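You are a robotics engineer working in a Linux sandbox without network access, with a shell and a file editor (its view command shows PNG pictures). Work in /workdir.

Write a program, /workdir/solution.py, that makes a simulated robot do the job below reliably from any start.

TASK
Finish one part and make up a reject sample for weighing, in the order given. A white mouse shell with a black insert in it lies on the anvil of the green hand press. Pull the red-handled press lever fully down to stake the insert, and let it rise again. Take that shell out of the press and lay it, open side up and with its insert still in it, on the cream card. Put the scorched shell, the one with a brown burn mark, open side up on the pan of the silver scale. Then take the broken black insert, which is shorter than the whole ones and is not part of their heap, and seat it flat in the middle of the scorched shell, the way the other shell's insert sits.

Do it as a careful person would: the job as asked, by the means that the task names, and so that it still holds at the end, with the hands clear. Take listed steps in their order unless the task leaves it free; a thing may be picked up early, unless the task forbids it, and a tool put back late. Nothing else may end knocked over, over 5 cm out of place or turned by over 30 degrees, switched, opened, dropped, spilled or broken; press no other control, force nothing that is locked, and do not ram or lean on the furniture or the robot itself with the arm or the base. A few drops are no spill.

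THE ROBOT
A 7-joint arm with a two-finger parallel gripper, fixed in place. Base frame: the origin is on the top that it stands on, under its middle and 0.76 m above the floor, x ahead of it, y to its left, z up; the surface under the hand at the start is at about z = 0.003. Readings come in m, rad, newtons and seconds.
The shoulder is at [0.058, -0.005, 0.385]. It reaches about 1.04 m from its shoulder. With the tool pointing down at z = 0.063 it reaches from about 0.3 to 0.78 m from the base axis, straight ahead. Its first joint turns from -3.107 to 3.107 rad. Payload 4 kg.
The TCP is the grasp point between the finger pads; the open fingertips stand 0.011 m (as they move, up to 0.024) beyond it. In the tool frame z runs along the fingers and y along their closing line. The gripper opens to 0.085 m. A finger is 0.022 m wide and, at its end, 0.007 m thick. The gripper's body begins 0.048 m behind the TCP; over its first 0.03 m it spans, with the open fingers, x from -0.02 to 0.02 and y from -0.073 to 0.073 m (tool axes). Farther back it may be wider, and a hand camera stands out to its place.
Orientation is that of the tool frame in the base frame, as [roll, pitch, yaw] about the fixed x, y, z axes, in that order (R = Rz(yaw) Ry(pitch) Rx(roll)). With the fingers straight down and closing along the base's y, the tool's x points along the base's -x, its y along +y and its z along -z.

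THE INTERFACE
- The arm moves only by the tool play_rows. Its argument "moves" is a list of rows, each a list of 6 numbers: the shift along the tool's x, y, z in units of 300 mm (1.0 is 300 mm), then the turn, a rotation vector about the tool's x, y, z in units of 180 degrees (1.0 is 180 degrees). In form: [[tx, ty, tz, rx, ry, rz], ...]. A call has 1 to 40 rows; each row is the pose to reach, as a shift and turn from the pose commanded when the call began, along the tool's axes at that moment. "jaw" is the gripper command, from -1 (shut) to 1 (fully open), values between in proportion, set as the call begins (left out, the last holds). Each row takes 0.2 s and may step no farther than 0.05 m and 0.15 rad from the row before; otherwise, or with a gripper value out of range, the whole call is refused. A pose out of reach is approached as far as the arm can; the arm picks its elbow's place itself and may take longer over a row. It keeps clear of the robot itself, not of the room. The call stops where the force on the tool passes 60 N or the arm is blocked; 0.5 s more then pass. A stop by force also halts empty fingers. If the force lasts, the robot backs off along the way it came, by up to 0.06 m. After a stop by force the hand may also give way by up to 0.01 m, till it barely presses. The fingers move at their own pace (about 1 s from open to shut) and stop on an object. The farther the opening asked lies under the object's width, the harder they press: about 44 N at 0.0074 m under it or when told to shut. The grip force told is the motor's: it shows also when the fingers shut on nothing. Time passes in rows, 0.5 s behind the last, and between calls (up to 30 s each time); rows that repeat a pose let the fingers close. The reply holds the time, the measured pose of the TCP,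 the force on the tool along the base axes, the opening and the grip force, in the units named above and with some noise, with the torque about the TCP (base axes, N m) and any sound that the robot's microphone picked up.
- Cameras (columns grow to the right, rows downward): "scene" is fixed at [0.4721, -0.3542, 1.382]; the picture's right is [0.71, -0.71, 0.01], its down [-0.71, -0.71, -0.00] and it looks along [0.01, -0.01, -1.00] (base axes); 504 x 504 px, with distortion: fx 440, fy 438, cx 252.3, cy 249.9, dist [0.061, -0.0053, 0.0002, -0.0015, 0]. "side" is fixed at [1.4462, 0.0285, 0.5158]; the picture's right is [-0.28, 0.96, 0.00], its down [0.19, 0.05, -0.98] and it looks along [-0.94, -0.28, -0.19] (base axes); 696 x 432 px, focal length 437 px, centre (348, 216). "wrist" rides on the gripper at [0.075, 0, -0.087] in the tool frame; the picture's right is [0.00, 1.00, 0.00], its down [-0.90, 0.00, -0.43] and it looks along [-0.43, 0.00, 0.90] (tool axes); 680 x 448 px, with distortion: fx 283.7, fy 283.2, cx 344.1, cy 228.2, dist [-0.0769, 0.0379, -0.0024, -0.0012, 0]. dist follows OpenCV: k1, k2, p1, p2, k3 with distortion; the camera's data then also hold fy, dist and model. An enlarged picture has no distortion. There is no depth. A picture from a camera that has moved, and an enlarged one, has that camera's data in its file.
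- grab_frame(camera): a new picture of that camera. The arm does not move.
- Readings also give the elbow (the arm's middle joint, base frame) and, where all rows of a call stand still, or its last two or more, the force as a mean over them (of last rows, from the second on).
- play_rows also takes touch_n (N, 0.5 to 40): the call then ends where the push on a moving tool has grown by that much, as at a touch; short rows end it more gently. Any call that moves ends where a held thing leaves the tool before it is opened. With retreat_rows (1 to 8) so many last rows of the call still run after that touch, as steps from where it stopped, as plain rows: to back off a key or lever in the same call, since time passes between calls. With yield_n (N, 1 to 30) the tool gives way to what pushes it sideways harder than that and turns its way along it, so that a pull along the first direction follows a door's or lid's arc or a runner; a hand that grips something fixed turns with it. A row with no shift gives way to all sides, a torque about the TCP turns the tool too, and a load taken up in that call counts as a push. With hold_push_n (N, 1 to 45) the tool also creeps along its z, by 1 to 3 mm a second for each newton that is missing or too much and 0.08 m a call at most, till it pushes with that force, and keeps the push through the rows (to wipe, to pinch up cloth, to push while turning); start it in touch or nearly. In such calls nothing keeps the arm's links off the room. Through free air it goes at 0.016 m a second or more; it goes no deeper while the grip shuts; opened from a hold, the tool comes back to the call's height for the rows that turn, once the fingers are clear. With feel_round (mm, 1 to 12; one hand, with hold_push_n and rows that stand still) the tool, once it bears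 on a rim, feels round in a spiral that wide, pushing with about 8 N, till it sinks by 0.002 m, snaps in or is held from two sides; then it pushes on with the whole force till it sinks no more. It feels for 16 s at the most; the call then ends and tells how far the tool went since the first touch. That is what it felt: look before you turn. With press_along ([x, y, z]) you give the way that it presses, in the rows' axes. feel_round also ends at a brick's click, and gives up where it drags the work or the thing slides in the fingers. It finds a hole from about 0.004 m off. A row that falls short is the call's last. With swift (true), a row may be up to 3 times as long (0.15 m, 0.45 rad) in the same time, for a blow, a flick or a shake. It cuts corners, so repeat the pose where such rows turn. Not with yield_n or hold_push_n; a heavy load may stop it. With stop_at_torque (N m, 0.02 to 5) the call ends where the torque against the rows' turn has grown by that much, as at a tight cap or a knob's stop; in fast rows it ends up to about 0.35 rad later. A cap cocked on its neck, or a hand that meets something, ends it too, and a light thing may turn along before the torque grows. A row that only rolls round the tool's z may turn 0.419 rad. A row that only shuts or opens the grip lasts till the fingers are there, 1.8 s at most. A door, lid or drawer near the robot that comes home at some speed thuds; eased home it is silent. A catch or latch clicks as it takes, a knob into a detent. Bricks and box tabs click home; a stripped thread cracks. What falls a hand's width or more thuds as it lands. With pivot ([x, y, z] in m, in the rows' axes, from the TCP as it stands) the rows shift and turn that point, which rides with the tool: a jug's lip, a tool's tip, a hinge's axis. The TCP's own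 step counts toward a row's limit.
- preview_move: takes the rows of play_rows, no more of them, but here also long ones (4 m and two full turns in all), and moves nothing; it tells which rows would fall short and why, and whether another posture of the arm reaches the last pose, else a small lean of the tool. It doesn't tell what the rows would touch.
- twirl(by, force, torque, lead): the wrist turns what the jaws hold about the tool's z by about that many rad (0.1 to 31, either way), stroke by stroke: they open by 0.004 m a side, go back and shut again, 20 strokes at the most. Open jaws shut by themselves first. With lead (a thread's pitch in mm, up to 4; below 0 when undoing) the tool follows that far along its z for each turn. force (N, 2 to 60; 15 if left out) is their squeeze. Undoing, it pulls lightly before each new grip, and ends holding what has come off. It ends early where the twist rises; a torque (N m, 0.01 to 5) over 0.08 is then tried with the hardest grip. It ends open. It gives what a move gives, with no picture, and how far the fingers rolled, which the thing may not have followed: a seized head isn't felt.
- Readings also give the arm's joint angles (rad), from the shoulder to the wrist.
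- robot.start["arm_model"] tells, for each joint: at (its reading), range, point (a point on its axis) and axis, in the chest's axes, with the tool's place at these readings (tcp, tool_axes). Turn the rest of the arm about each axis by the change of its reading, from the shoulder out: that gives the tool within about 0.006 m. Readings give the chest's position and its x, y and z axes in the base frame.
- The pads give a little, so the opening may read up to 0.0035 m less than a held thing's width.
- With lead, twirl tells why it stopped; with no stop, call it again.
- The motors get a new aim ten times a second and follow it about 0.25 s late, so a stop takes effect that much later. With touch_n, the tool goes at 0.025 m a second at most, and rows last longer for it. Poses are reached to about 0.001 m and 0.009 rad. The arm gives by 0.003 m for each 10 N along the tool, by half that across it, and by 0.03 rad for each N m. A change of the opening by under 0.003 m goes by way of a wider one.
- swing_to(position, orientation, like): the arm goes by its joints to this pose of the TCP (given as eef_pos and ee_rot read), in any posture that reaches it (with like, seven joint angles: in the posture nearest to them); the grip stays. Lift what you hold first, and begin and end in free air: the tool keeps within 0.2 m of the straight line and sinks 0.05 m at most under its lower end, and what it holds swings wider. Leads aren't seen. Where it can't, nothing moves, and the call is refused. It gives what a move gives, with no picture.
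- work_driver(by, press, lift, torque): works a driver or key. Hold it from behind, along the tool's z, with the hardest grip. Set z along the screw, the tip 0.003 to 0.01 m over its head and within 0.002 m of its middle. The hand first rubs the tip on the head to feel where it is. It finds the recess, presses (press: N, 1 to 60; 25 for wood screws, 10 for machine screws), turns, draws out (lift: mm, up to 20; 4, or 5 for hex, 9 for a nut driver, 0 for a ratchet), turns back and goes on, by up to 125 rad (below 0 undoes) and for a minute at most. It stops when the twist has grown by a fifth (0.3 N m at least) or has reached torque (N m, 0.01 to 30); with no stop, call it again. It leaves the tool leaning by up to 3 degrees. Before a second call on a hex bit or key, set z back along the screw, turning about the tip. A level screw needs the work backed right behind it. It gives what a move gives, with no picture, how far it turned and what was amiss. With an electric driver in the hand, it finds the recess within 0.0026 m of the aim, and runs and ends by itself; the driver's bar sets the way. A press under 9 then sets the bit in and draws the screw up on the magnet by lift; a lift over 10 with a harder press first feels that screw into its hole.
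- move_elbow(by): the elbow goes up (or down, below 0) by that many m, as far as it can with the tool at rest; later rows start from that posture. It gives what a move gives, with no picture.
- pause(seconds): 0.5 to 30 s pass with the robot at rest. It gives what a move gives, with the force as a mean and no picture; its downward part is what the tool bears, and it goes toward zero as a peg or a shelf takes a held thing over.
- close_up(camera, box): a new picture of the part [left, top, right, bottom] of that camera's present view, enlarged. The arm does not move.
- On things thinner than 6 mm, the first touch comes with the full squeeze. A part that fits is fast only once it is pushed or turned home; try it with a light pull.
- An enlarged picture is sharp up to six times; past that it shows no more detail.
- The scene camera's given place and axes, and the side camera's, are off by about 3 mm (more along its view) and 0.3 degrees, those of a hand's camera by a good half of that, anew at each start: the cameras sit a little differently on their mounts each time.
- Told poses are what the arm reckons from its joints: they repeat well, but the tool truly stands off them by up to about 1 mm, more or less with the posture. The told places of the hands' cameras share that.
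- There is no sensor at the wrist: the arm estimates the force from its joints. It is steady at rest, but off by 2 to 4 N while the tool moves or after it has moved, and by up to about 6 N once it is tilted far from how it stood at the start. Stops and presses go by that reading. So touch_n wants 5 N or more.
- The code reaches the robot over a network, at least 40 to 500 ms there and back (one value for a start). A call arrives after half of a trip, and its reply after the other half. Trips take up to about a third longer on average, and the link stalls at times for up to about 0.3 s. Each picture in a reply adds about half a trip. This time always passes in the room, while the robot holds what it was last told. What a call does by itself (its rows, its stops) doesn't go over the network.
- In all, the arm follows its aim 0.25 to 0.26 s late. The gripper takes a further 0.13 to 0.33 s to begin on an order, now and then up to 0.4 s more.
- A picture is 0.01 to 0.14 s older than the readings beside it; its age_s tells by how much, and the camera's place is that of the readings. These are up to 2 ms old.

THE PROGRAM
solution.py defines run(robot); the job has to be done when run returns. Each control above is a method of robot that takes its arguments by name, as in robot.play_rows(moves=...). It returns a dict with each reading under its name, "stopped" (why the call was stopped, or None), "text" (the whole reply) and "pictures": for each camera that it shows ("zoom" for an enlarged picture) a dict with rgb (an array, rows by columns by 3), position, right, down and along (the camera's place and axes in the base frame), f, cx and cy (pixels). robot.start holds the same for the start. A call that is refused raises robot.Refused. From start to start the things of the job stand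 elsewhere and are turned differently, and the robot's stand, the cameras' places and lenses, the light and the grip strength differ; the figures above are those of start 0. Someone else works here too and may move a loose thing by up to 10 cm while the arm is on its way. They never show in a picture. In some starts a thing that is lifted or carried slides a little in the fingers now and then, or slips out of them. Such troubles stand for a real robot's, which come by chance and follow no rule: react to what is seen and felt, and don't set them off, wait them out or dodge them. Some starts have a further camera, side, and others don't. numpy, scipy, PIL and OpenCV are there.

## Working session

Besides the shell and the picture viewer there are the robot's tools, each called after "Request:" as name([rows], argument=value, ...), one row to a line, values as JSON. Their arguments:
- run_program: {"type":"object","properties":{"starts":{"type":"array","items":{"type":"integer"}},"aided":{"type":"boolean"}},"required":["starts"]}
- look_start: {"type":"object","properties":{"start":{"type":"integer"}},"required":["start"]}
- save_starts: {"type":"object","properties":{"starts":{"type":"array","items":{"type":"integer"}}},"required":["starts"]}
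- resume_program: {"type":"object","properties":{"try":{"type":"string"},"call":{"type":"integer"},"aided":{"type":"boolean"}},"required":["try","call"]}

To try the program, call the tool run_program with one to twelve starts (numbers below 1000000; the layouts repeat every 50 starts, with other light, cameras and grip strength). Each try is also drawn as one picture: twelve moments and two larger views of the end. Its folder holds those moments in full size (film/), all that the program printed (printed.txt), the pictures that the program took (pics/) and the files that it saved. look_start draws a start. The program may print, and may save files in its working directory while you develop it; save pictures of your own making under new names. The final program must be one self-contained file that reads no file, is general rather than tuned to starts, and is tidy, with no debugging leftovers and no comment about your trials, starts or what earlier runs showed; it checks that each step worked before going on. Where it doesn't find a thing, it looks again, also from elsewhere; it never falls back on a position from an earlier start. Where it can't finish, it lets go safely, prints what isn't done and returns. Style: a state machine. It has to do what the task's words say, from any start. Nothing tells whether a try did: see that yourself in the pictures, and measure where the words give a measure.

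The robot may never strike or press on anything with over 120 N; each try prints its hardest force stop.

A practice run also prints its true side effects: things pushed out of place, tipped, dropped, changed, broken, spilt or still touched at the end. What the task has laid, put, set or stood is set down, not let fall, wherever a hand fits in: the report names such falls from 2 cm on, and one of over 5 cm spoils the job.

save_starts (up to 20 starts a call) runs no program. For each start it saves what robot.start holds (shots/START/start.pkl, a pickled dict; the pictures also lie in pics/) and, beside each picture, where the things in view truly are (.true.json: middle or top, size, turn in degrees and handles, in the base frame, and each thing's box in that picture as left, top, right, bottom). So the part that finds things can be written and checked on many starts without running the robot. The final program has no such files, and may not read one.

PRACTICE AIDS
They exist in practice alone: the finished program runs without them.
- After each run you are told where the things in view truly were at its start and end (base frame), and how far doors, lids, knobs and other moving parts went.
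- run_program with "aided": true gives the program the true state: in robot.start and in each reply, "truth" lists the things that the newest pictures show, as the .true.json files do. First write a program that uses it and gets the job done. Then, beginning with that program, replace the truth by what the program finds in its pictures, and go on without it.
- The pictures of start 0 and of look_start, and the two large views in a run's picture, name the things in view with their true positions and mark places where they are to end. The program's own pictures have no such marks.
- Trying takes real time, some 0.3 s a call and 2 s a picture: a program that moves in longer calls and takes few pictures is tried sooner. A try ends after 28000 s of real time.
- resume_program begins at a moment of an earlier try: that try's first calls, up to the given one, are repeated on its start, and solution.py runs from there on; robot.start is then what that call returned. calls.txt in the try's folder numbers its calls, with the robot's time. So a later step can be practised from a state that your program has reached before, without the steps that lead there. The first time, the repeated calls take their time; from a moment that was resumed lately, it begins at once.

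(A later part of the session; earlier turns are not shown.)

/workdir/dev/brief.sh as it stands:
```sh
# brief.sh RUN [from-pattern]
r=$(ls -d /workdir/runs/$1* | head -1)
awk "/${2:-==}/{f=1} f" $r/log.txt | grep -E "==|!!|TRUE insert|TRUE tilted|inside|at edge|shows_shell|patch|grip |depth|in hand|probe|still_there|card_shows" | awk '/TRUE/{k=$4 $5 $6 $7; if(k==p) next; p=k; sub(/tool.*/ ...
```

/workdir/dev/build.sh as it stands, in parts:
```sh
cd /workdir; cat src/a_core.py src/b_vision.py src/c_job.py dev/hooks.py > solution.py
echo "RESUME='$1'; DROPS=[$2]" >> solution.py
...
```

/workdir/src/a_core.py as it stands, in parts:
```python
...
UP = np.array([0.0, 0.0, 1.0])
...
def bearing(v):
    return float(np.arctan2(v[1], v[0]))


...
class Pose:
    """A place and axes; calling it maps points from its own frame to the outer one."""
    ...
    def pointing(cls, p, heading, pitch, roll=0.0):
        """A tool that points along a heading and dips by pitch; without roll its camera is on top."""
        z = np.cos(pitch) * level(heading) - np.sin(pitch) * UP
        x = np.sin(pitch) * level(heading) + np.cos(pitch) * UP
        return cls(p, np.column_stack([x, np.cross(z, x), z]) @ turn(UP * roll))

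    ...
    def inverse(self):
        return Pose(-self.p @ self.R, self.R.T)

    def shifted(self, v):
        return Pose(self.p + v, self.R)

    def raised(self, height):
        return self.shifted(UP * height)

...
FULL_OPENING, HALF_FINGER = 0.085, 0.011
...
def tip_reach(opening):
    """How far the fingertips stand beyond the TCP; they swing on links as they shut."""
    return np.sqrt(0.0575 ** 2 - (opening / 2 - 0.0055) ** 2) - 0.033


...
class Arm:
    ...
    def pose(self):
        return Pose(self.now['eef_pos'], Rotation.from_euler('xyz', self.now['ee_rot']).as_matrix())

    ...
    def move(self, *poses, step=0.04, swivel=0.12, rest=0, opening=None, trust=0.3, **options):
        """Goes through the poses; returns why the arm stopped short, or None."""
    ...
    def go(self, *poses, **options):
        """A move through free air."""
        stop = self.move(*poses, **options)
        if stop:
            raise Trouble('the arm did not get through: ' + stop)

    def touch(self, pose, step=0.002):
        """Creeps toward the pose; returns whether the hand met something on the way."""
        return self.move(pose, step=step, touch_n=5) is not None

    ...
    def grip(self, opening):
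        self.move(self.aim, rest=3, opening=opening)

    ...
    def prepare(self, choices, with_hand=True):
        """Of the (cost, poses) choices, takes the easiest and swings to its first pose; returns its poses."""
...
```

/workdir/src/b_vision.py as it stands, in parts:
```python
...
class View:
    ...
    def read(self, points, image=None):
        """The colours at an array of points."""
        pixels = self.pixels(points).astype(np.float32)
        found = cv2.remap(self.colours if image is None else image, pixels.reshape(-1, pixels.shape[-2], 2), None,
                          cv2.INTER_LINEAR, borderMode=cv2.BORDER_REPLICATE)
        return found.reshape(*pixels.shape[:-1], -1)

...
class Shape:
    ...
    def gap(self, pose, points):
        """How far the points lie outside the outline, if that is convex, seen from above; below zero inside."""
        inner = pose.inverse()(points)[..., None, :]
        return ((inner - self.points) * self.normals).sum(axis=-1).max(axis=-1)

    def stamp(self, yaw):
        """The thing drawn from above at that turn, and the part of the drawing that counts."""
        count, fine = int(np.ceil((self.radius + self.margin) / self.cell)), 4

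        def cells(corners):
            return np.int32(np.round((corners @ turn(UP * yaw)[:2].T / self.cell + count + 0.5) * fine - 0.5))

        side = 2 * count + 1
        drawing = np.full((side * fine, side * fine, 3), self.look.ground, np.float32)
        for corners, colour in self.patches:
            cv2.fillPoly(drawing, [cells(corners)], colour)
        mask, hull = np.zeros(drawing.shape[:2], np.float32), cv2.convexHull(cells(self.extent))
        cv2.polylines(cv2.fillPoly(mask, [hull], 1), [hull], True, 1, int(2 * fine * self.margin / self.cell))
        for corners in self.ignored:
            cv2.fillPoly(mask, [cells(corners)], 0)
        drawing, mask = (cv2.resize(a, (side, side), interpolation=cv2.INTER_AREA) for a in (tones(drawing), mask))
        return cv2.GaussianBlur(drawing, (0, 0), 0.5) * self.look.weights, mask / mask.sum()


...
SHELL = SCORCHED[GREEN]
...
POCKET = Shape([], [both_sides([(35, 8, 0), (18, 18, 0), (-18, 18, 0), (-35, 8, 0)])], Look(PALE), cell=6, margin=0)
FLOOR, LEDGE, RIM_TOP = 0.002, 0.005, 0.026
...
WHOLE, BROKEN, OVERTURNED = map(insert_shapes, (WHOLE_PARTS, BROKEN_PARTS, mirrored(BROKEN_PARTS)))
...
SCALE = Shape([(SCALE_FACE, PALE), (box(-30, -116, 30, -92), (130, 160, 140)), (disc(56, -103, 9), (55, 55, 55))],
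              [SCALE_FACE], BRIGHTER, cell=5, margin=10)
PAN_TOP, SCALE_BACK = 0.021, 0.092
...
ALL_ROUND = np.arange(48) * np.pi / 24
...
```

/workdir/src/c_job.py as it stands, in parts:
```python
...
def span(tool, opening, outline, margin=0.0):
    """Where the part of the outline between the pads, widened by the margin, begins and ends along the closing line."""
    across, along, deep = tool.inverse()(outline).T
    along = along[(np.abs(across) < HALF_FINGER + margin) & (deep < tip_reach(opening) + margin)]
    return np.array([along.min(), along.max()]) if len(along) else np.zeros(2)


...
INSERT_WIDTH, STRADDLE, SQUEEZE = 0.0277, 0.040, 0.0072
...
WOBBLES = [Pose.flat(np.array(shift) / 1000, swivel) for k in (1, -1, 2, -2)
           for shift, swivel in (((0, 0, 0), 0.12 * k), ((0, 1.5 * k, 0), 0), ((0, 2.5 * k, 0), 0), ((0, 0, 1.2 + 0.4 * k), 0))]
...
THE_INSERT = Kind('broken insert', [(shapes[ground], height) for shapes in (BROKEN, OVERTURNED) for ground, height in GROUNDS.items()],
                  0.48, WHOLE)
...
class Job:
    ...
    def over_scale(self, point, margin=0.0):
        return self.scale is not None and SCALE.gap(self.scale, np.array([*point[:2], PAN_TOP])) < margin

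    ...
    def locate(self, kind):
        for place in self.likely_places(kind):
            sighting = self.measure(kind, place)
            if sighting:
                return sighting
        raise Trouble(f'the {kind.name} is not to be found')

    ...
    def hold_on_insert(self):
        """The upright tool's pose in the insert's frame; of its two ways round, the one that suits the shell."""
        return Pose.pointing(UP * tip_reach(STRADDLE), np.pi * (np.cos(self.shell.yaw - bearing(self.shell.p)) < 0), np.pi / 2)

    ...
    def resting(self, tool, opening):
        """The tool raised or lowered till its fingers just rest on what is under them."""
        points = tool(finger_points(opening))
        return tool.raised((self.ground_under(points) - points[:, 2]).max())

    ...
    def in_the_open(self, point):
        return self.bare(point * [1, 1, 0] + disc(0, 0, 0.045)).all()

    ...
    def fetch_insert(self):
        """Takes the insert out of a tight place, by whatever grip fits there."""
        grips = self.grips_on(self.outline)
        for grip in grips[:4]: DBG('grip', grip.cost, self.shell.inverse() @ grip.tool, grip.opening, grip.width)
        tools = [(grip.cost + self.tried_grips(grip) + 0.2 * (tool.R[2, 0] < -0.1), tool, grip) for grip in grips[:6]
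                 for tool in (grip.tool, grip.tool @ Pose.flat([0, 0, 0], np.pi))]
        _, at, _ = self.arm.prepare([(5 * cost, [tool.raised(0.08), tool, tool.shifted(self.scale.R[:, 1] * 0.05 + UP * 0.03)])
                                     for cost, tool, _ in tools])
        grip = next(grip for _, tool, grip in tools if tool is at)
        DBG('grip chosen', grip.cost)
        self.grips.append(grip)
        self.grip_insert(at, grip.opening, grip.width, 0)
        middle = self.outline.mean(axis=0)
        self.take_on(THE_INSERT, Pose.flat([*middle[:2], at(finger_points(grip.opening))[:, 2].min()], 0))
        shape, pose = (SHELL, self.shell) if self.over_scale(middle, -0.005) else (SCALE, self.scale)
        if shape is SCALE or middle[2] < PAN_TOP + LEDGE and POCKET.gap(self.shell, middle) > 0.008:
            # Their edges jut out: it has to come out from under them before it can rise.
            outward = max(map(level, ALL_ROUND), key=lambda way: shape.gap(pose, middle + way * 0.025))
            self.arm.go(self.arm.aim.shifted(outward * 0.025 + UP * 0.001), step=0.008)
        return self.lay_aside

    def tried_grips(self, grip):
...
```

```bash
cd /workdir && cat dev/hooks.py; cat dev/griptest.py; cat dev/b2.sh; cat dev/off.py; ls dev runs | head -120
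```

```text
import builtins, functools, traceback, pickle
_log=open('log.txt','w',buffering=1)
def _s(x):
    if isinstance(x,Pose): return '<%.1f %.1f %.1f y%.1f t%.1f>'%(*(x.p*1000),np.degrees(x.yaw),np.degrees(np.arccos(min(1,abs(x.R[2,2])))))
    if isinstance(x,Sighting): return '(%.2f %s %s)'%(x.likeness,_s(x.pose),_name(x.shape))
    if isinstance(x,Kind): return x.name
    if isinstance(x,Shape): return _name(x)
    if isinstance(x,View): return 'view%s'%getattr(x,'n','')
    if isinstance(x,(float,np.floating)): return '%.4g'%x
    if isinstance(x,np.ndarray): return str(np.round(x,4).tolist()) if x.size<8 else 'arr'
    if isinstance(x,(list,tuple)): return '['+' '.join(map(_s,x[:3]))+(' ..]' if len(x)>3 else ']')
    return str(x)
def _name(s):
    for k,v in list(globals().items()):
        if isinstance(v,dict) and k.isupper():
            for g,w in v.items():
                if w is s: return k+{GREEN:'g',PALE:'p',DARK:'d'}.get(g,'')
    return next((k for k,v in globals().items() if v is s),'?')
_J=[]
def DBG(*a): builtins.print('%4.0f'%(_J[0].arm.now['time_s'] if _J else 0),*map(_s,a),file=_log)
_P=[]
def print(*a):
    DBG('!!',*a); builtins.print('%.0f'%_J[0].arm.now['time_s'],*[str(x)[:70] for x in a]); _P.append(str(a))
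    if _P[-4:]==[_P[-1]]*4 or (_P[-2:]==[_P[-1]]*2 and 'to be found' in _P[-1]): globals()['MOST_TRIES']=0
def _trace(owner,name,args=True):
    f=getattr(owner,name) if owner else globals()[name]
    @functools.wraps(f)
    def g(*a,**k):
        if not args: DBG('==',name)
        r=f(*a,**k)
        if args: DBG('  ',name,*[x for x in a if not isinstance(x,(Job,Arm,Eyes))][:4],'->',r)
        return r
    setattr(owner,name,g) if owner else globals().__setitem__(name,g)
for _n in ('fit','find_press','find_pins'): _trace(None,_n)
for _n in ('sightings','handle_offset','card_shows','still_there'): _trace(Job,_n)
for _n in [n for n in vars(Job) if n in ('survey','stake','review') or n.startswith(('check_','lay_','weigh_','seat_','turn_','fetch_','stand_','find_'))]: _trace(Job,_n,False)
_move=Arm.move
def _m(s,*p,**k):
    try: r=_move(s,*p,**k); return r
    finally: DBG('     move',len(p),p[-1],'at',s.pose,'op',s.opening,s.now['grip_force'],'F',s.now['force'],(s.now['stopped'] or '')[:50],[x for x in s.now['text'].split('\n') if 'heard' in x or 'sound' in x] or '')
Arm.move=_m
_swing=Arm.swing
def _w(s,p,q): _swing(s,p,q); DBG('     swing',p,np.round(s.q,2))
Arm.swing=_w
_place=Eyes.place; _N=[0]
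def _p(s,c,v):
    v=_place(s,c,v)
    if v is not s.cameras[c]:
        v.n=_N[0]; _N[0]+=1
        pickle.dump(dict(jpg=cv2.imencode('.jpg',v.rgb[...,::-1],[1,97])[1],eye=(v.eye.p,v.eye.R),focal=v.focal,centre=v.centre,lens=v.lens,tool=(s.arm.pose.p,s.arm.pose.R)),open('v%03d.pkl'%v.n,'wb'))
    return v
Eyes.place=_p
_vi=View.__init__
def _v(s,p): _vi(s,p); s.rgb=p['rgb']
View.__init__=_v
_spot=spot
def spot(v,shape,near,reach,*a,**k):
    r=_spot(v,shape,near,reach,*a,**k)
    if 'count' not in k and shape not in (WHOLE[GREEN],WHOLE[DARK]): DBG('     spot',v,shape,r)
    return r
class _R:
    def __init__(s,r): s._r=r
    def __getattr__(s,n):
        f=getattr(s._r,n)
        if n not in ('grab_frame','close_up'): return f
        def g(**k):
            r=f(**k)
            for t in r.get('truth') or []:
                if t['name']=='broken button insert':
                    P=Pose.flat(t['centre'],deg(t['yaw'])); P.p=P([0.0063,0,0]); DBG('        TRUE insert',P,t.get('tilt',0),'tool',_J[0].arm.pose.inverse()@P)
                if t['name'] in ('mouse shell','scorched mouse shell') and t.get('tilt',0)>2: DBG('        TRUE tilted',t['name'],t['centre'],t['yaw'],t['tilt'])
                if t['name']=='mouse shell seat': DBG('        TRUE seat',Pose.flat(t['top'],deg(t['yaw'])))
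            return r
        return g

def run(robot):
    robot=_R(robot)
    if RESUME:
        import re
        now=robot.pause(seconds=0.5)
        robot.start=pickle.load(open('/workdir/shots/%s/start.pkl'%RESUME.split('start')[1],'rb'))
    j=Job(robot); _J.append(j)
    if RESUME:
        j.arm.now=now; j.arm.aim=j.arm.pose
        L=open('/workdir/runs/%s/log.txt'%RESUME).read()
        def P(t):
            x=[float(k) for k in re.findall(r'-?\d+\.?\d*',t)]; return Pose.flat(np.array(x[:3])/1000,deg(x[3]))
        j.eyes.mount=Pose(np.array(eval(re.search(r'mount (\[.*\])',L)[1]))/1000,j.eyes.mount.R)
        j.set_press(P(re.search(r'find_press.*(<.*>)',L)[1])); j.staked=True
        j.scale=P(re.search(r'fit.*SCALE.*\[(<.*>)',L)[1]); j.card=P(re.search(r'fit.*CARD.*\[(<.*>)',L)[1])
        j.part=P(re.findall(r'fit.*WHOLEp.*\[(<.*>)',L)[-1]).raised(-FLOOR)
        j.places={THE_SCALE.name:j.scale.p,THE_SHELL.name:j.scale.p,THE_PART.name:j.card.p}
        j.survey=j.check_shell
    if DROPS: _drops(j); globals()['MOST_TRIES']=14+2*len(DROPS)
    j.run(); DBG('mount',j.eyes.mount.p*1000)
def _drops(j):
    """dev only: lets the load fall to practise the recoveries. (kind, distance from its goal in mm[, height of its foot, dx, dyaw])"""
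    todo=list(DROPS); move=Arm.move; state=[None]
    for n in ('seat_insert','weigh_shell','lay_part','lay_aside','turn_over','fetch_insert'):
        def w(f,n):
            def g(): state[0]=n; return f()
            g.__name__=n; return g
        setattr(j,n,w(getattr(j,n),n))
    def m(s,*p,**k):
        if todo and j.load and state[0]=={'i':'seat_insert','s':'weigh_shell','p':'lay_part'}[todo[0][0]] and 'touch_n' not in k:
            kind,d,*more=todo[0]; hold=j.load.hold; goal={'i':j.shell,'s':j.scale,'p':j.card}[kind]
            way=in_steps(s.aim,p,0.002,0.1); n=next((n for n,q in enumerate(way) if apart((q@hold.inverse()).p,goal.p)<=d/1000+0.0015),None)
            if n is not None:
                todo.pop(0); move(s,*way[:n+1][::-1][::6][::-1])
                if more:
                    z,dx,dyaw=more; q=way[n]@hold.inverse()
                    move(s,Pose([*(q.p+goal.R[:,0]*dx/1000)[:2],z/1000],turn(UP*deg(dyaw))@q.R)@hold)
                move(s,s.aim,rest=3,opening=s.opening+(0.006 if kind=='i' else 0.012)); s.settle(); raise Trouble('TEST DROP %s %s %s'%(kind,d,more))
        return move(s,*p,**k)
    Arm.move=m

_loc=Job.likely_places
def _lp(s,kind):
    t0=s.arm.now['time_s']
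    for p in _loc(s,kind):
        if s.arm.now['time_s']-t0>200: DBG('!! long search'); globals()['MOST_TRIES']=0; return
        yield p
Job.likely_places=_lp
exec(open('/workdir/dev/off.py').read())
j=job(8); S=j.shell; sh=BROKEN[PALE]
def lie(x,y,z,yaw,rx=0,ry=0): return S.raised(FLOOR)@Pose(np.array([x,y,z])/1000,turn(UP*deg(yaw))@turn([deg(rx),deg(ry),0]))
ims=[]
for a in [(6,-7,0.7,0,-5),(0,-4.2,0,0),(1,1,3,5,12),(5,3,2,90),(-8,-10,2,30,-8),(0,58,-2,-5),(0,108,-23,1),(0,0,0,0)]:
    P=lie(*a); o=P(sh.points); t=time.time(); G=j.grips_on(o); print(a,'%.1fs'%(time.time()-t),[('%.2f'%g.cost,round(g.width*1000),round(np.degrees(np.arcsin(g.tool.R[2,0])))) for g in G[:4]])
    c=S.inverse()(P.p); pts=S(lattice(0.045,0.00025)+c*[1,1,0]); h=j.ground_under(pts.reshape(-1,3)).reshape(pts.shape[:2])
    im=cv2.cvtColor(np.uint8(np.clip(230-(h-0.021)*8000,40,255)),cv2.COLOR_GRAY2BGR)
    px=lambda p:tuple(np.int32((S.inverse()(p)-c)[:2]/0.00025+180).tolist())
    for p in o: cv2.circle(im,px(p),1,(0,0,0),-1)
    for g,col in zip(G[:2],[(0,0,255),(255,0,0)]):
        f=g.tool(finger_points(g.opening))
        for p in f[f[:,2]<f[:,2].min()+0.0045]: cv2.circle(im,px(p),2,col,-1)
    ims.append(im[::-1])
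cv2.imwrite('/tmp/a.png',np.vstack([np.hstack(ims[:4]),np.hstack(ims[4:])]))
sh /workdir/dev/brief.sh $1 "${2:-TEST DROP}" | grep -vE "stand_clear|-> True|== check_insert|== find_insert|^ [0-9]+ grip [0-9]|TRUE tilted mouse shell .* 17[0-9]" | awk '$2=="patch" && $3<100 {next} {print}' | cut -c1-100
import pickle,sys,time,re,glob
def DBG(*a): pass
exec(''.join(open('/workdir/src/'+f).read() for f in ('a_core.py','b_vision.py','c_job.py')))
class Fake:
    class Refused(Exception): pass
    def __init__(s,n): s.start=pickle.load(open(f'/workdir/shots/{n}/start.pkl','rb'))
def job(n):
    j=Job(Fake(n)); j.set_press(find_press(j.eyes.cameras['scene'])); j.arm.swing=lambda p,q:None
    import json
    T=json.load(open(glob.glob(f'/workdir/shots/{n}/pics/*scene*.true.json')[0])); T=T if isinstance(T,list) else T['things']
    t=next(t for t in T if t['name']=='bench scale pan'); j.scale=Pose.flat(t['top'],deg(t['yaw'])); j.shell=j.scale
    return j
dev:
_k.py
aided1.py
aided2.py
aidlib.py
b2.sh
base.py
brief.sh
build.sh
clr.py
e1.py
e2.py
e3.py
e4.py
e5.py
e6.py
e7.py
geo.py
griptest.py
hooks.py
kin.py
last_aided_solution.py
lk.py
m1.py
mont.py
off.py
patchtest.py
pins.py
quiet.py
r1.py
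r2.py
r3.py
scenes.py
seatlog.py
shelltest.py
show.py
slips.py
src_v1
src_v2
stilltest.py
stilltest2.py
t_plan.py
v1.py
v10.py
v11.py
v12.py
v13.py
v14.py
v2.py
v3.py
v4.py
v5.py
v6.py
v7.py
v8.py
v9.py
vis.py

runs:
003_start0
004_start0
005_start0
006_start0
007_start0
008_start0
009_start0
010_start1
011_start1
012_start11
012_start2
012_start3
012_start30
012_start4
012_start7
013_start7
014_start2
015_start2
016_start10
016_start12
016_start13
016_start14
016_start15
016_start16
016_start17
016_start18
016_start5
016_start6
016_start8
016_start9
017_start12
018_start0
019_start0
020_start0
020_start1
020_start2
021_start10
021_start11
021_start12
021_start3
021_start4
021_start5
021_start6
021_start7
021_start8
021_start9
022_start12
023_start8
024_start8
025_start8
026_start11
026_start13
026_start14
026_start15
026_start16
026_start17
026_start18
026_start19
026_start20
026_start21
026_start22
```

```bash
cd /workdir && python3 dev/griptest.py && cat dev/brief.sh && cat dev/slips.py && python3 dev/slips.py 026 && python3 dev/slips.py 021
```

```text
(6, -7, 0.7, 0, -5) 3.6s [('1.61', 33, 30), ('1.66', 32, -30), ('2.53', 28, -30), ('3.95', 38, 0)]
(0, -4.2, 0, 0) 3.7s [('1.05', 32, 30), ('1.23', 25, 30), ('1.25', 28, -30), ('3.19', 27, -30)]
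(1, 1, 3, 5, 12) 5.8s [('0.70', 33, 0), ('1.09', 24, -30), ('1.19', 32, 30), ('1.52', 32, -30)]
(5, 3, 2, 90) 4.3s [('0.30', 28, 30), ('0.30', 28, -30), ('1.20', 28, 0), ('1.60', 23, 30)]
(-8, -10, 2, 30, -8) 3.4s [('1.43', 36, 0), ('2.27', 23, -30), ('2.27', 22, 30), ('2.45', 30, -30)]
(0, 58, -2, -5) 3.5s [('0.50', 28, 0), ('0.86', 44, 0), ('1.13', 28, 30), ('1.43', 41, 0)]
(0, 108, -23, 1) 3.1s [('0.50', 32, 0), ('1.17', 32, 30), ('1.30', 23, 30), ('1.55', 43, 0)]
(0, 0, 0, 0) 3.8s [('1.05', 32, 30), ('1.25', 28, -30), ('3.07', 26, 30), ('4.73', 26, 0)]
# brief.sh RUN [from-pattern]
r=$(ls -d /workdir/runs/$1* | head -1)
awk "/${2:-==}/{f=1} f" $r/log.txt | grep -E "==|!!|TRUE insert|TRUE tilted|inside|at edge|shows_shell|patch|grip |depth|in hand|probe|still_there|card_shows" | awk '/TRUE/{k=$4 $5 $6 $7; if(k==p) next; p=k; sub(/tool.*/,"")} {print}' | sed 's/  */ /g' | cut -c1-130
import re,sys,glob,numpy as np
def pose(t): return [float(x) for x in re.findall(r'-?\d+\.?\d*',t)]
for r in sorted(sum([glob.glob('/workdir/runs/'+a+'*') for a in sys.argv[1:]],[])):
    L=open(r+'/log.txt').read().split('\n'); seat=None
    for i,l in enumerate(L):
        if 'TRUE seat' in l: seat=pose(re.search(r'<[^>]*>',l)[0])
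        if '!!' in l and 'slipped' in l:
            at=pose(re.search(r'at (<[^>]*>)',L[i-1])[1])
            nx=next((k for k in L[i:] if 'TRUE insert' in k),None)
            def rel(p):
                a=np.radians(seat[3]); d=np.subtract(p[:2],seat[:2]); return '(%4.0f %4.0f z%3.0f)'%(d[0]*np.cos(a)+d[1]*np.sin(a),-d[0]*np.sin(a)+d[1]*np.cos(a),p[2])
            t=pose(re.search(r'<[^>]*>',nx)[0]) if nx else None
            print(r.split('/')[-1],l.split()[0],l.split()[2],'tool',rel(at),re.search(r'move (\d+)',L[i-1])[1],re.search(r'row \d+',L[i-1])[0],'-> ',rel(t) if t else '', 'tilt',nx.split('> ')[1].split()[0] if nx else '')
026_start11 96 lay_part: tool ( 269  264 z148) 4 row 11 ->  ( 117  -87 z  2) tilt 0
026_start13 151 weigh_shell: tool ( 142 -173 z 67) 3 row 14 ->  (-115  -21 z  2) tilt 0
026_start13 301 seat_insert: tool (  -3  116 z 51) 44 row 40 ->  (   6  125 z  2) tilt 0
026_start13 907 seat_insert: tool (   1  142 z 32) 17 row 8 ->  (  -1  147 z  2) tilt 0
026_start13 1016 seat_insert: tool (   0   96 z 52) 17 row 15 ->   tilt 
026_start15 259 seat_insert: tool (  -4  -67 z 78) 36 row 36 ->  ( -87 -109 z  2) tilt 180
026_start16 249 seat_insert: tool (  79 -153 z 31) 32 row 12 ->  (  84 -157 z  2) tilt 0
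026_start18 318 lay_aside: tool (  -4  135 z 30) 19 row 16 ->  (  -4  129 z  2) tilt 0
026_start19 214 seat_insert: tool (-108  226 z 31) 32 row 5 ->  (-109  229 z  2) tilt 0
026_start19 440 lay_aside: tool (   0   75 z 52) 19 row 4 ->  (  -4   71 z 23) tilt 0
026_start19 651 seat_insert: tool ( -15  141 z 31) 17 row 9 ->  ( -15  141 z  2) tilt 0
026_start19 813 lay_aside: tool ( -17  153 z 31) 19 row 18 ->  ( -16  151 z  2) tilt 0
026_start20 257 seat_insert: tool ( -55  156 z 31) 24 row 9 ->  ( -60  162 z  2) tilt 0
026_start20 316 seat_insert: tool ( -17  133 z 30) 20 row 12 ->  ( -26  139 z  2) tilt 0
026_start20 518 lay_aside: tool (  -1   92 z 51) 15 row 6 ->  (  -1   85 z 23) tilt 0
026_start20 988 seat_insert: tool (  -1  154 z 30) 16 row 5 ->  (  -1  158 z  2) tilt 0
026_start22 276 seat_insert: tool (  53 -158 z 32) 32 row 18 ->  (  56 -163 z  2) tilt 0
026_start23 384 lay_aside: tool (  -2  167 z 31) 19 row 19 ->  (  -2  161 z  2) tilt 0
026_start23 568 seat_insert: tool (  -1   76 z 54) 17 row 17 ->  (  -0   83 z 23) tilt 0
026_start23 749 lay_aside: tool (  -2  142 z 32) 19 row 17 ->  (  -3  134 z  2) tilt 0
026_start23 804 seat_insert: tool (   1   73 z 57) 13 row 13 ->  (  -3   83 z 23) tilt 0
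026_start23 853 lay_aside: tool (  -2   92 z 52) 19 row 8 ->  (  -3   87 z 23) tilt 0
026_start23 1033 lay_aside: tool (  -2   80 z 53) 19 row 5 ->   tilt 
021_start9 241 seat_insert: tool (   0    1 z 59) 1 row 3 ->  (  -1   -0 z 25) tilt 0
```

View /tmp/a.png

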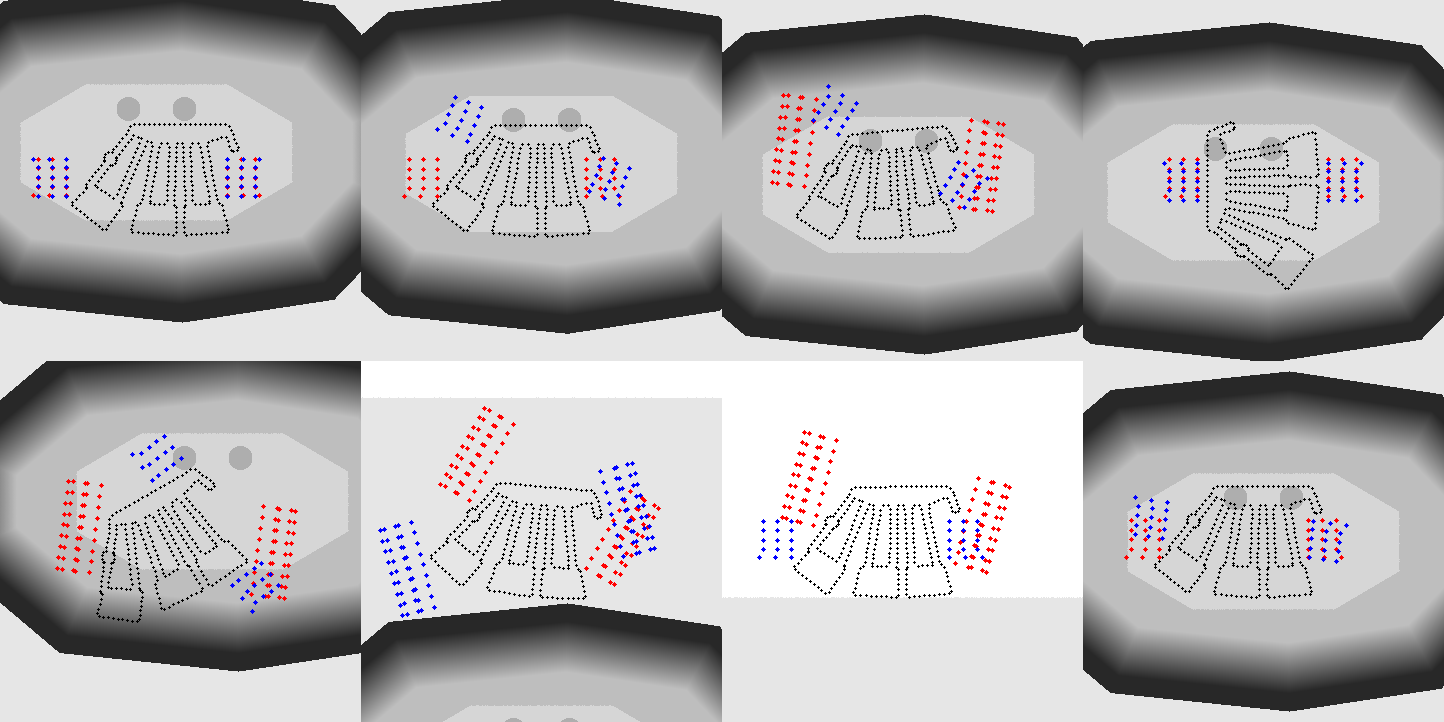

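```bash
cd /workdir && diff dev/src_v2/c_job.py src/c_job.py | head -230; ls runs | tail -12
```

```text
66c66
<     """The straddling tool's pose at which the lowest corners of its fingertips stand on both sides of the point."""
---
>     """The straddling tool's pose at which the lowest ends of its fingertips stand on both sides of the point."""
68c68,89
<     return tool.shifted(-tool.R @ [-0.011 * np.sign(tool.R[2, 0]), 0, tip_reach(STRADDLE)])
---
>     return tool.shifted(-tool.R @ [-HALF_FINGER * np.sign(tool.R[2, 0].round(3)), 0, tip_reach(STRADDLE)])
> 
> 
> def finger_points(opening):
>     """Points on both fingers, in the tool's frame; a finger thickens from its tip on."""
>     return np.array([(x, side * (opening / 2 + share * (0.007 + 0.3 * back)), tip_reach(opening) - back)
>                      for x in np.linspace(-HALF_FINGER, HALF_FINGER, 9) for side in (1, -1) for share in (0, 0.5, 1)
>                      for back in (0, 0.004, 0.012, 0.024)])
> 
> 
> def span(tool, opening, outline, margin=0.0):
>     """Where the part of the outline between the pads, widened by the margin, begins and ends along the closing line."""
>     across, along, deep = tool.inverse()(outline).T
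>     along = along[(np.abs(across) < HALF_FINGER + margin) & (deep < tip_reach(opening) + margin)]
>     return np.array([along.min(), along.max()]) if len(along) else np.zeros(2)
> 
> 
> def looseness(tool, opening, outline):
>     """How much narrower a grip gets where the thing turns, slides or lies lower: that is how it would squirt out."""
>     frame = Pose.flat(tool.p, bearing(tool.R[:, 1]))
>     widths = np.array([np.ptp(span(frame @ wobble @ frame.inverse() @ tool, opening, outline)) for wobble in WOBBLES])
>     return np.clip(np.ptp(span(tool, opening, outline)) - widths, 0, 0.004).sum()
82c103
< INSERT_WIDTH, STRADDLE, INSERT_SQUEEZE = 0.0277, 0.040, 0.0205
---
> INSERT_WIDTH, STRADDLE, SQUEEZE = 0.0277, 0.040, 0.0072
83a105,106
> WOBBLES = [Pose.flat(np.array(shift) / 1000, swivel) for k in (1, -1, 2, -2)
>            for shift, swivel in (((0, 0, 0), 0.12 * k), ((0, 1.5 * k, 0), 0), ((0, 2.5 * k, 0), 0), ((0, 0, 1.2 + 0.4 * k), 0))]
89a113
> Grip = collections.namedtuple('Grip', 'cost tool opening width')
97c121
<                   0.55, WHOLE)
---
>                   0.48, WHOLE)
107a132,140
> def insert_in(shell, above, aslant):
>     """The broken insert as it lies in the shell, either side up and tilted any way; None if it doesn't show."""
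>     share, pose, shape = max((measured([above], shapes[PALE], guess) for shapes in (BROKEN, OVERTURNED)
>                               for _, guess in spot(above, shapes[PALE], shell.raised(FLOOR), 0.035, count=2)), key=by_likeness)
>     if share < 0.45:
>         return None
>     return max((measured([above, aslant], shape, pose.raised(height), FREE) for height in (0, 0.003, 0.006)), key=by_likeness)
> 
> 
124a158
>         self.grips = []
131c165
<         after_trouble.update(dict.fromkeys((self.seat_insert, self.fetch_insert, self.lay_aside, self.turn_over), self.check_insert))
---
>         after_trouble.update(dict.fromkeys((self.find_insert, self.seat_insert, self.fetch_insert, self.lay_aside, self.turn_over), self.check_insert))
205c239
<                     if view.shows(tile) and 0.15 < apart(tile, (0, 0)) < 1.0 and not (found and found[0].likeness > kind.least + 0.1):
---
>                     if view.shows(tile) and 0.15 < apart(tile, (0, 0)) < 1.0 and not (found and found[0].likeness > 0.65):
222c256
<             if radius < 0.04:
---
>             if kind is THE_INSERT:
224c258,259
<             found = self.sightings(view, kind, place, 0.13)
---
>             found = next((sighting for sighting in self.sightings(view, kind, place, 0.13) if kind is not THE_INSERT
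>                           or measured([view], sighting.shape, sighting.pose).likeness > 0.52), None)
227c262
<             place, off = found[0].pose.p, apart(found[0].pose.p, place)
---
>             place, off = found.pose.p, apart(found.pose.p, place)
231a267
>                     self.places[kind.name] = place
235,236c271,272
<     def still_there(self, kind, pose):
<         """Whether a look from where the hand is shows the thing at that pose."""
---
>     def still_there(self, kind, shell):
>         """Whether a look from where the hand is shows the shell of that kind at that pose."""
238c274,276
<         return max(spot(self.views[-1], shape, pose, 0.004, [0])[0][0] for shape, _ in kind.forms) > 0.45
---
>         shape, pose = (BURN_MARK, shell) if kind is THE_SHELL else (WHOLE[PALE], shell.raised(FLOOR))
>         likeness, seen = spot(self.views[-1], shape, pose, 0.03, deg(np.arange(-40, 41, 10)))[0]
>         return likeness > 0.5 and apart(seen.p, pose.p) < 0.014 and abs(wrap(seen.yaw - pose.yaw)) < deg(35)
244d281
<                 self.places[kind.name] = sighting.pose.p
339c376
<         if not self.still_there(kind, shell.raised(FLOOR) if kind is THE_PART else shell):
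---
>         if not self.still_there(kind, shell):
396,404d432
<     def insert_in_shell(self, above, aslant):
<         """The broken insert as it lies in the shell; None if there is none."""
<         guesses = [Sighting(*guess, shapes[PALE]) for shapes in (BROKEN, OVERTURNED)
<                    for guess in spot(above, shapes[PALE], self.shell.raised(FLOOR), 0.035, count=2)]
<         share, pose, shape = max((measured([above], guess.shape, guess.pose) for guess in guesses), key=by_likeness)
<         if share < 0.45:
<             return None
<         return max((measured([above, aslant], shape, pose.raised(height), FREE) for height in (0, 0.003, 0.006)), key=by_likeness)
< 
414c442
<         inside = self.insert_in_shell(above, aslant)
---
>         inside = insert_in(self.shell, above, aslant)
424c452
<         self.outline = black_patch(above, self.shell.raised(0.008), lambda points: SHELL.gap(self.shell, points) < -0.002)
---
>         self.outline = black_patch(above, self.shell.raised(0.008), lambda points: SHELL.gap(self.shell, points) < -0.002, PALE)
432c460,480
<         self.insert = _, insert, shape = self.locate(THE_INSERT)
---
>         return self.find_insert
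> 
>     def leaning_insert(self, place):
>         """The insert's outline, if it leans against the scale's back near that place."""
>         along, back, _ = self.scale.inverse()(place)
>         if abs(along) > 0.1 or abs(back - SCALE_BACK) > 0.04:
>             return None
>         strip = self.scale @ Pose.flat([np.clip(along, -0.05, 0.05), SCALE_BACK + 0.017, -PAN_TOP / 2], 0)
>         self.look_down(strip([0, -0.015, 0]), 0.2)
>         patch = black_patch(self.eyes.close_up(strip.p, 0.12), strip,
>                             lambda points: np.all(np.abs(strip.inverse()(points)[..., :2]) < (0.04, 0.015), axis=-1), GREEN)
>         return None if patch is None else patch * [1, 1, 0] + UP * 0.003
> 
>     def find_insert(self):
>         last = self.places.get(THE_INSERT.name)
>         self.insert = None if last is None else self.measure(THE_INSERT, last)
>         if last is not None and not self.insert:
>             self.outline = self.leaning_insert(last)
>             if self.outline is not None:
>                 return self.fetch_insert
>         self.insert = _, insert, shape = self.insert or self.locate(THE_INSERT)
436c484,485
<         return self.seat_insert if self.under_fingers(insert @ self.hold_on_insert(), STRADDLE) <= insert.p[2] else self.fetch_insert
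---
>         tool = insert @ self.hold_on_insert()
>         return self.seat_insert if self.resting(tool, STRADDLE).p[2] < tool.p[2] + 0.001 else self.fetch_insert
446,449c495,498
<     def under_fingers(self, tool, opening):
<         """The highest ground under the upright hand's fingertips."""
<         tips = [[x, side * (opening / 2 + y), 0] for x in np.linspace(-0.011, 0.011, 5) for y in (0, 0.0035, 0.007) for side in (1, -1)]
<         return self.ground_under(tool(tips)).max()
---
>     def resting(self, tool, opening):
>         """The tool raised or lowered till its fingers just rest on what is under them."""
>         points = tool(finger_points(opening))
>         return tool.raised((self.ground_under(points) - points[:, 2]).max())
472c521
<     def grip_insert(self, at, opening, lift):
---
>     def grip_insert(self, at, opening, width, lift):
482,483c531,532
<         arm.grip(INSERT_SQUEEZE)
<         if arm.opening < INSERT_WIDTH - 0.003:
---
>         arm.grip(width - SQUEEZE)
>         if arm.opening < width - SQUEEZE + 0.002:
498c547
<         self.grip_insert(insert @ hold, STRADDLE, 0.0015)
---
>         self.grip_insert(insert @ hold, STRADDLE, INSERT_WIDTH, 0.0015)
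541a591,606
>     def grip_on(self, outline, tool):
>         """The grip that the fingers get when they come down near that pose, or None."""
>         opening = 0.0
>         for _ in range(3):
>             ends = span(tool, STRADDLE, outline, 0.001)
>             if abs(ends.mean()) < 0.001 and abs(np.ptp(ends) + 0.005 - opening) < 0.002:
>                 tool = max((self.resting(tool, opening - less) for less in (0, 0.006)), key=lambda pose: pose.p[2])
>                 width = np.ptp(span(tool, opening, outline))
>                 cost = 150 * (looseness(tool, opening, outline) + np.ptp(ends) - width) + 0.6 * abs(tool.R[2, 0])
>                 return Grip(cost, tool, opening, width) if width > 0.02 else None
>             opening = np.ptp(ends) + 0.005
>             if not 0.025 < opening < 0.06:
>                 return None
>             tool = self.resting(tool.shifted(tool.R[:, 1] * ends.mean()), opening)
>         return None
> 
543,559c608,616
<         """Upright grips on an outline as (cost, centre, heading, opening); the best bite deep at two opposite points."""
<         grips = []
<         for heading, aside in itertools.product(ALL_ROUND[:24], np.linspace(-0.015, 0.015, 7)):
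<             frame = Pose.flat(outline.mean(axis=0) * [1, 1, 0] + level(heading) * aside, heading)
<             points = frame.inverse()(outline)
<             points = points[np.abs(points[:, 0]) < 0.012]
<             if len(points) < 10 or np.ptp(points[:, 1]) < INSERT_WIDTH - 0.002:
<                 continue
<             low, high = points[:, 1].min(), points[:, 1].max()
<             centre, opening = frame([0, (low + high) / 2, 0]), high - low + 0.006
<             centre[2] = self.under_fingers(Pose.flat(centre, heading), opening)
<             one, other = points[points[:, 1] < low + 0.0015], points[points[:, 1] > high - 0.0015]
<             bite = min(one[:, 2].mean() - centre[2], other[:, 2].mean() - centre[2], 0.0025)
<             skew = np.abs(one[:, :1] - other[:, 0]).min()
<             on_corner = sum(np.abs(end[:, 0]).min() > 0.009 for end in (one, other))
<             grips.append((100 * skew - 1000 * bite + 0.4 * on_corner + 20 * abs(aside), centre, heading, opening))
<         return sorted(grips, key=operator.itemgetter(0))
---
>         """Distinct grips on the outline, upright or slanting, the best first."""
>         under = np.append(outline.mean(axis=0)[:2], outline[:, 2].min() - 0.003)
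>         grips = filter(None, (self.grip_on(outline, slanting(under + level(heading) * aside, heading, deg(pitch)))
>                               for heading in ALL_ROUND[:24] for aside in np.linspace(-0.02, 0.02, 17) for pitch in (90, 60, 120)))
>         distinct = []
>         for grip in sorted(grips, key=operator.attrgetter('cost')):
>             if all(np.linalg.norm(turn_between(grip.tool.R, other.tool.R)) > 0.3 for other in distinct):
>                 distinct.append(grip)
>         return distinct
563,571c620,636
<         grips = self.grips_on(self.outline)[:3]
<         if not grips:
<             raise Trouble('no grip fits the insert')
<         _, centre, heading, opening = grips[(self.tries[self.fetch_insert] - 1) % len(grips)]
<         DBG('grip', _, self.shell.inverse()(centre) * 1000, np.degrees(wrap(heading - self.shell.yaw)), opening)
<         tools = [Pose.pointing(centre + UP * tip_reach(opening), heading + end, np.pi / 2) for end in (0, np.pi)]
<         _, at, _ = self.arm.prepare([(0, [at.raised(0.08), at, at.shifted(self.scale.R[:, 1] * 0.05 + UP * 0.03)]) for at in tools])
<         self.grip_insert(at, opening, 0)
<         self.take_on(THE_INSERT, Pose.flat(centre, 0))
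---
>         grips = self.grips_on(self.outline)
>         for grip in grips[:4]: DBG('grip', grip.cost, self.shell.inverse() @ grip.tool, grip.opening, grip.width)
>         tools = [(grip.cost + self.tried_grips(grip) + 0.2 * (tool.R[2, 0] < -0.1), tool, grip) for grip in grips[:6]
>                  for tool in (grip.tool, grip.tool @ Pose.flat([0, 0, 0], np.pi))]
>         _, at, _ = self.arm.prepare([(5 * cost, [tool.raised(0.08), tool, tool.shifted(self.scale.R[:, 1] * 0.05 + UP * 0.03)])
>                                      for cost, tool, _ in tools])
>         grip = next(grip for _, tool, grip in tools if tool is at)
>         DBG('grip chosen', grip.cost)
026_start17
026_start18
026_start19
026_start20
026_start21
026_start22
026_start23
027_start8
028_start8
029_start8
030_start8
031_start8
```

```bash
cd /workdir && python3 - <<'E'
import re
p='src/c_job.py'; s=open(p).read()
s=s.replace('''            if self.outline is not None:
                return self.fetch_insert
        self.insert = _, insert, shape = self.insert or self.locate(THE_INSERT)
        self.outline = insert(shape.points)
        if shape in OVERTURNED.values():
            return self.turn_over if self.in_the_open(insert.p) else self.fetch_insert
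        tool = insert @ self.hold_on_insert()
        return self.seat_insert if self.resting(tool, STRADDLE).p[2] < tool.p[2] + 0.001 else self.fetch_insert
''','''            if self.outline is not None:
                return self.drag_insert
        self.insert = _, insert, shape = self.insert or self.locate(THE_INSERT)
        self.outline, tool = insert(shape.points), insert @ self.hold_on_insert()
        if shape in OVERTURNED.values():
            if self.in_the_open(insert.p):
                return self.turn_over
        elif self.resting(tool, STRADDLE).p[2] < tool.p[2] + 0.001:
            return self.seat_insert
        return self.drag_insert if self.over_scale(insert.p, 0.035) and not self.over_scale(insert.p) else self.fetch_insert
''')
s=s.replace('''        shape, pose = (SHELL, self.shell) if self.over_scale(middle, -0.005) else (SCALE, self.scale)
        if shape is SCALE or middle[2] < PAN_TOP + LEDGE and POCKET.gap(self.shell, middle) > 0.008:
            # Their edges jut out: it has to come out from under them before it can rise.
            outward = max(map(level, ALL_ROUND), key=lambda way: shape.gap(pose, middle + way * 0.025))
            self.arm.go(self.arm.aim.shifted(outward * 0.025 + UP * 0.001), step=0.008)
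        return self.lay_aside
''','''        if middle[2] < PAN_TOP + LEDGE and POCKET.gap(self.shell, middle) > 0.008:
            # The shell's wall juts out: the insert has to come out from under it before it can rise.
            self.arm.go(self.arm.aim.shifted(SHELL.outward(self.shell, middle) * 0.02 + UP * 0.001), step=0.008)
        return self.lay_aside

    def drag_insert(self):
        """Draws the insert away from the scale's side under the shut fingertips."""
        arm, middle = self.arm, self.outline.mean(axis=0) * [1, 1, 0]
        outward = SCALE.outward(self.scale, middle)
        start = middle + outward * max(0, HALF_FINGER + 0.003 - SCALE.gap(self.scale, middle))
        tools = [Pose.pointing(start + UP * tip_reach(0), bearing(outward) + end, np.pi / 2) for end in (0, np.pi)]
        _, at, _ = arm.prepare([(0, [tool.raised(0.08), tool, tool.shifted(outward * 0.05)]) for tool in tools])
        arm.go(at.raised(0.035), opening=0.004)
        arm.touch(at.raised(-0.004), step=0.005)
        arm.move(arm.aim.shifted(outward * 0.05), step=0.003, hold_push_n=6)
        self.places[THE_INSERT.name] = middle + outward * 0.05
        arm.go(arm.aim.raised(0.06), step=0.015)
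        arm.grip(FULL_OPENING)
        return self.check_insert
''')
s=s.replace("(self.find_insert, self.seat_insert, self.fetch_insert, self.lay_aside, self.turn_over), self.check_insert))","(self.find_insert, self.seat_insert, self.fetch_insert, self.drag_insert, self.lay_aside,\n                                            self.turn_over), self.check_insert))")
s=s.replace('''    widths = np.array([np.ptp(span(frame @ wobble @ frame.inverse() @ tool, opening, outline)) for wobble in WOBBLES])
    return np.clip(np.ptp(span(tool, opening, outline)) - widths, 0, 0.004).sum()''','''    widths = np.array([np.ptp(span(frame @ wobble @ frame.inverse() @ tool, opening, outline)) for wobble in WOBBLES])
    return np.clip(np.ptp(span(tool, opening, outline)) - widths - 0.0003, 0, 0.003).sum()''')
s=s.replace("for shift, swivel in (((0, 0, 0), 0.12 * k), ((0, 1.5 * k, 0), 0), ((0, 2.5 * k, 0), 0), ((0, 0, 1.2 + 0.4 * k), 0))]","for shift, swivel in (((0, 0, 0), 0.12 * k), ((0, 1.5 * k, 0), 0), ((0, 3.5 * k, 0), 0), ((0, 0, 1.2 + 0.4 * k), 0))]")
open(p,'w').write(s)
p='src/b_vision.py'; s=open(p).read()
s=s.replace('''    def stamp(self, yaw):''','''    def outward(self, pose, point):
        """The way from the point that leads straight away from the outline."""
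        return pose.R @ self.normals[((pose.inverse()(point) - self.points) * self.normals).sum(axis=-1).argmax()]

    def stamp(self, yaw):''')
open(p,'w').write(s)
E
sed -i "s/'lay_aside','turn_over','fetch_insert')/'lay_aside','turn_over','fetch_insert','drag_insert')/; s/'turn_','fetch_'/'turn_','drag_','fetch_'/" dev/hooks.py
python3 dev/griptest.py; sh dev/build.sh 021_start8 "('i',108),('i',96),('i',102,52,0,80),('i',106,52,0,-50)"
```

```text
(6, -7, 0.7, 0, -5) 3.0s [('1.44', 28, 30), ('1.45', 32, -30), ('2.20', 23, -30), ('3.12', 35, 30)]
(0, -4.2, 0, 0) 3.1s [('0.94', 25, 30), ('1.00', 32, 30), ('1.07', 28, -30), ('2.57', 27, -30)]
(1, 1, 3, 5, 12) 5.0s [('0.82', 33, 0), ('1.07', 24, -30), ('1.10', 32, 30), ('1.15', 33, -30)]
(5, 3, 2, 90) 3.8s [('0.30', 28, -30), ('0.30', 28, 30), ('0.90', 28, 0), ('1.31', 32, -30)]
(-8, -10, 2, 30, -8) 3.0s [('1.03', 36, 0), ('2.12', 22, 30), ('2.25', 30, -30), ('2.36', 23, -30)]
(0, 58, -2, -5) 3.2s [('0.48', 28, 0), ('0.58', 44, 0), ('1.00', 28, 30), ('1.27', 34, 0)]
(0, 108, -23, 1) 3.0s [('0.45', 28, 0), ('1.15', 32, 30), ('1.37', 25, 30), ('1.47', 43, 0)]
(0, 0, 0, 0) 3.9s [('1.00', 32, 30), ('1.07', 28, -30), ('2.66', 26, 30), ('4.44', 26, 0)]
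```

View /tmp/a.png

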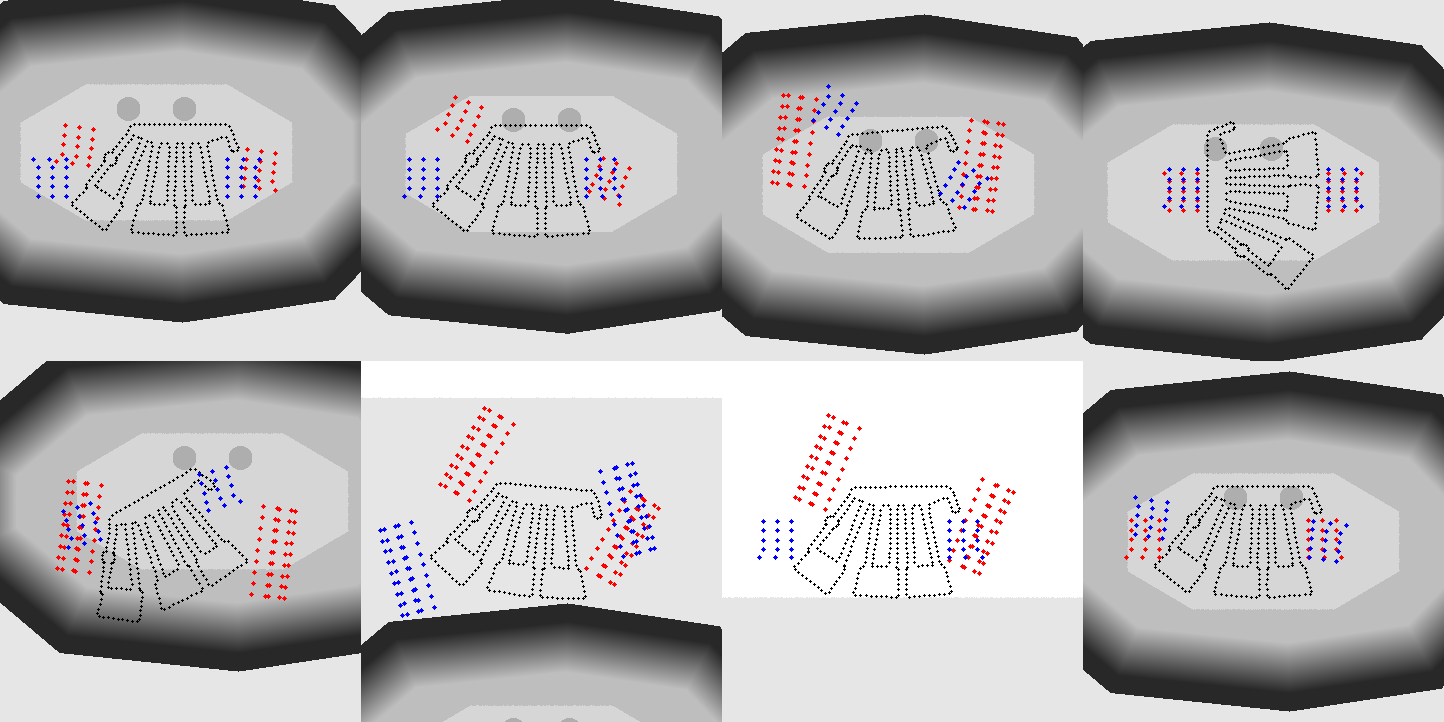

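Request:
resume_program(try="021_start8", call=78, aided=true)

```text
start 8: the program ran to its end; ended at 1444 s after 687 calls; force stops 0; side effects: none; picture: runs/032_start8/film.png
truly, at the start (base frame, m): press lever middle [0.642, -0.661, 0.364], turned to -0.0 degrees (shut 0.0, open 110.0); mouse shell middle [0.572, -0.63, 0.129], turned -49.0 degrees; batch card middle [0.389, -0.488, 0.003], turned -45.0 degrees; scorched mouse shell middle [0.665, -0.212, 0.014], turned -45.0 degrees; bench scale pan top [0.529, -0.334, 0.021], turned -45.0 degrees; broken button insert middle [0.561, -0.13, 0.002], turned 86.0 degrees; mouse shell seat top [0.665, -0.212, 0.002], turned -45.0 degrees
truly, at the end (base frame, m): press lever middle [0.642, -0.661, 0.364], turned to -0.0 degrees (shut 0.0, open 110.0); mouse shell middle [0.39, -0.488, 0.018], turned -45.0 degrees; batch card middle [0.389, -0.488, 0.003], turned -45.0 degrees; scorched mouse shell middle [0.528, -0.336, 0.035], turned -45.0 degrees; bench scale pan top [0.529, -0.334, 0.021], turned -45.0 degrees; broken button insert middle [0.589, -0.226, 0.002], turned -48.0 degrees; mouse shell seat top [0.528, -0.336, 0.023], turned -45.0 degrees; button insert middle [0.476, -0.194, 0.008], turned -137.0 degrees; button insert middle [0.471, -0.205, 0.011], turned 46.0 degrees; button insert middle [0.453, -0.177, 0.02], turned -2.0 degrees; button insert middle [0.447, -0.216, 0.016], turned -156.0 degrees; button insert middle [0.447, -0.177, 0.015], turned -79.0 degrees; button insert middle [0.451, -0.19, 0.005], turned 43.0 degrees; bench scale middle [0.516, -0.347, 0.012], turned -45.0 degrees; button insert middle [0.425, -0.136, 0.037], turned 37.0 degrees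; button insert middle [0.434, -0.148, 0.013], turned 119.0 degrees
truly, parts that move: press lever turns from 0 (shut) to 110 (open) degrees: -0 at the start, -0 to -0 on the way, -0 at the end; bench scale tare button slides from 0 (shut) to 2 (open) mm: -0 at the start, -0 to -0 on the way, -0 at the end; press ram slides from 0 (shut) to 31 (open) mm: 0 at the start, 0 to 0 on the way, 0 at the end
231 seat_insert: TEST DROP i 108 []
390 seat_insert: the fingers did not get the insert
441 seat_insert: TEST DROP i 96 []
680 seat_insert: TEST DROP i 102 [52, 0, 80]
1023 drag_insert: it slipped out of the fingers
1444 Not done: seating the broken insert, the last check
```

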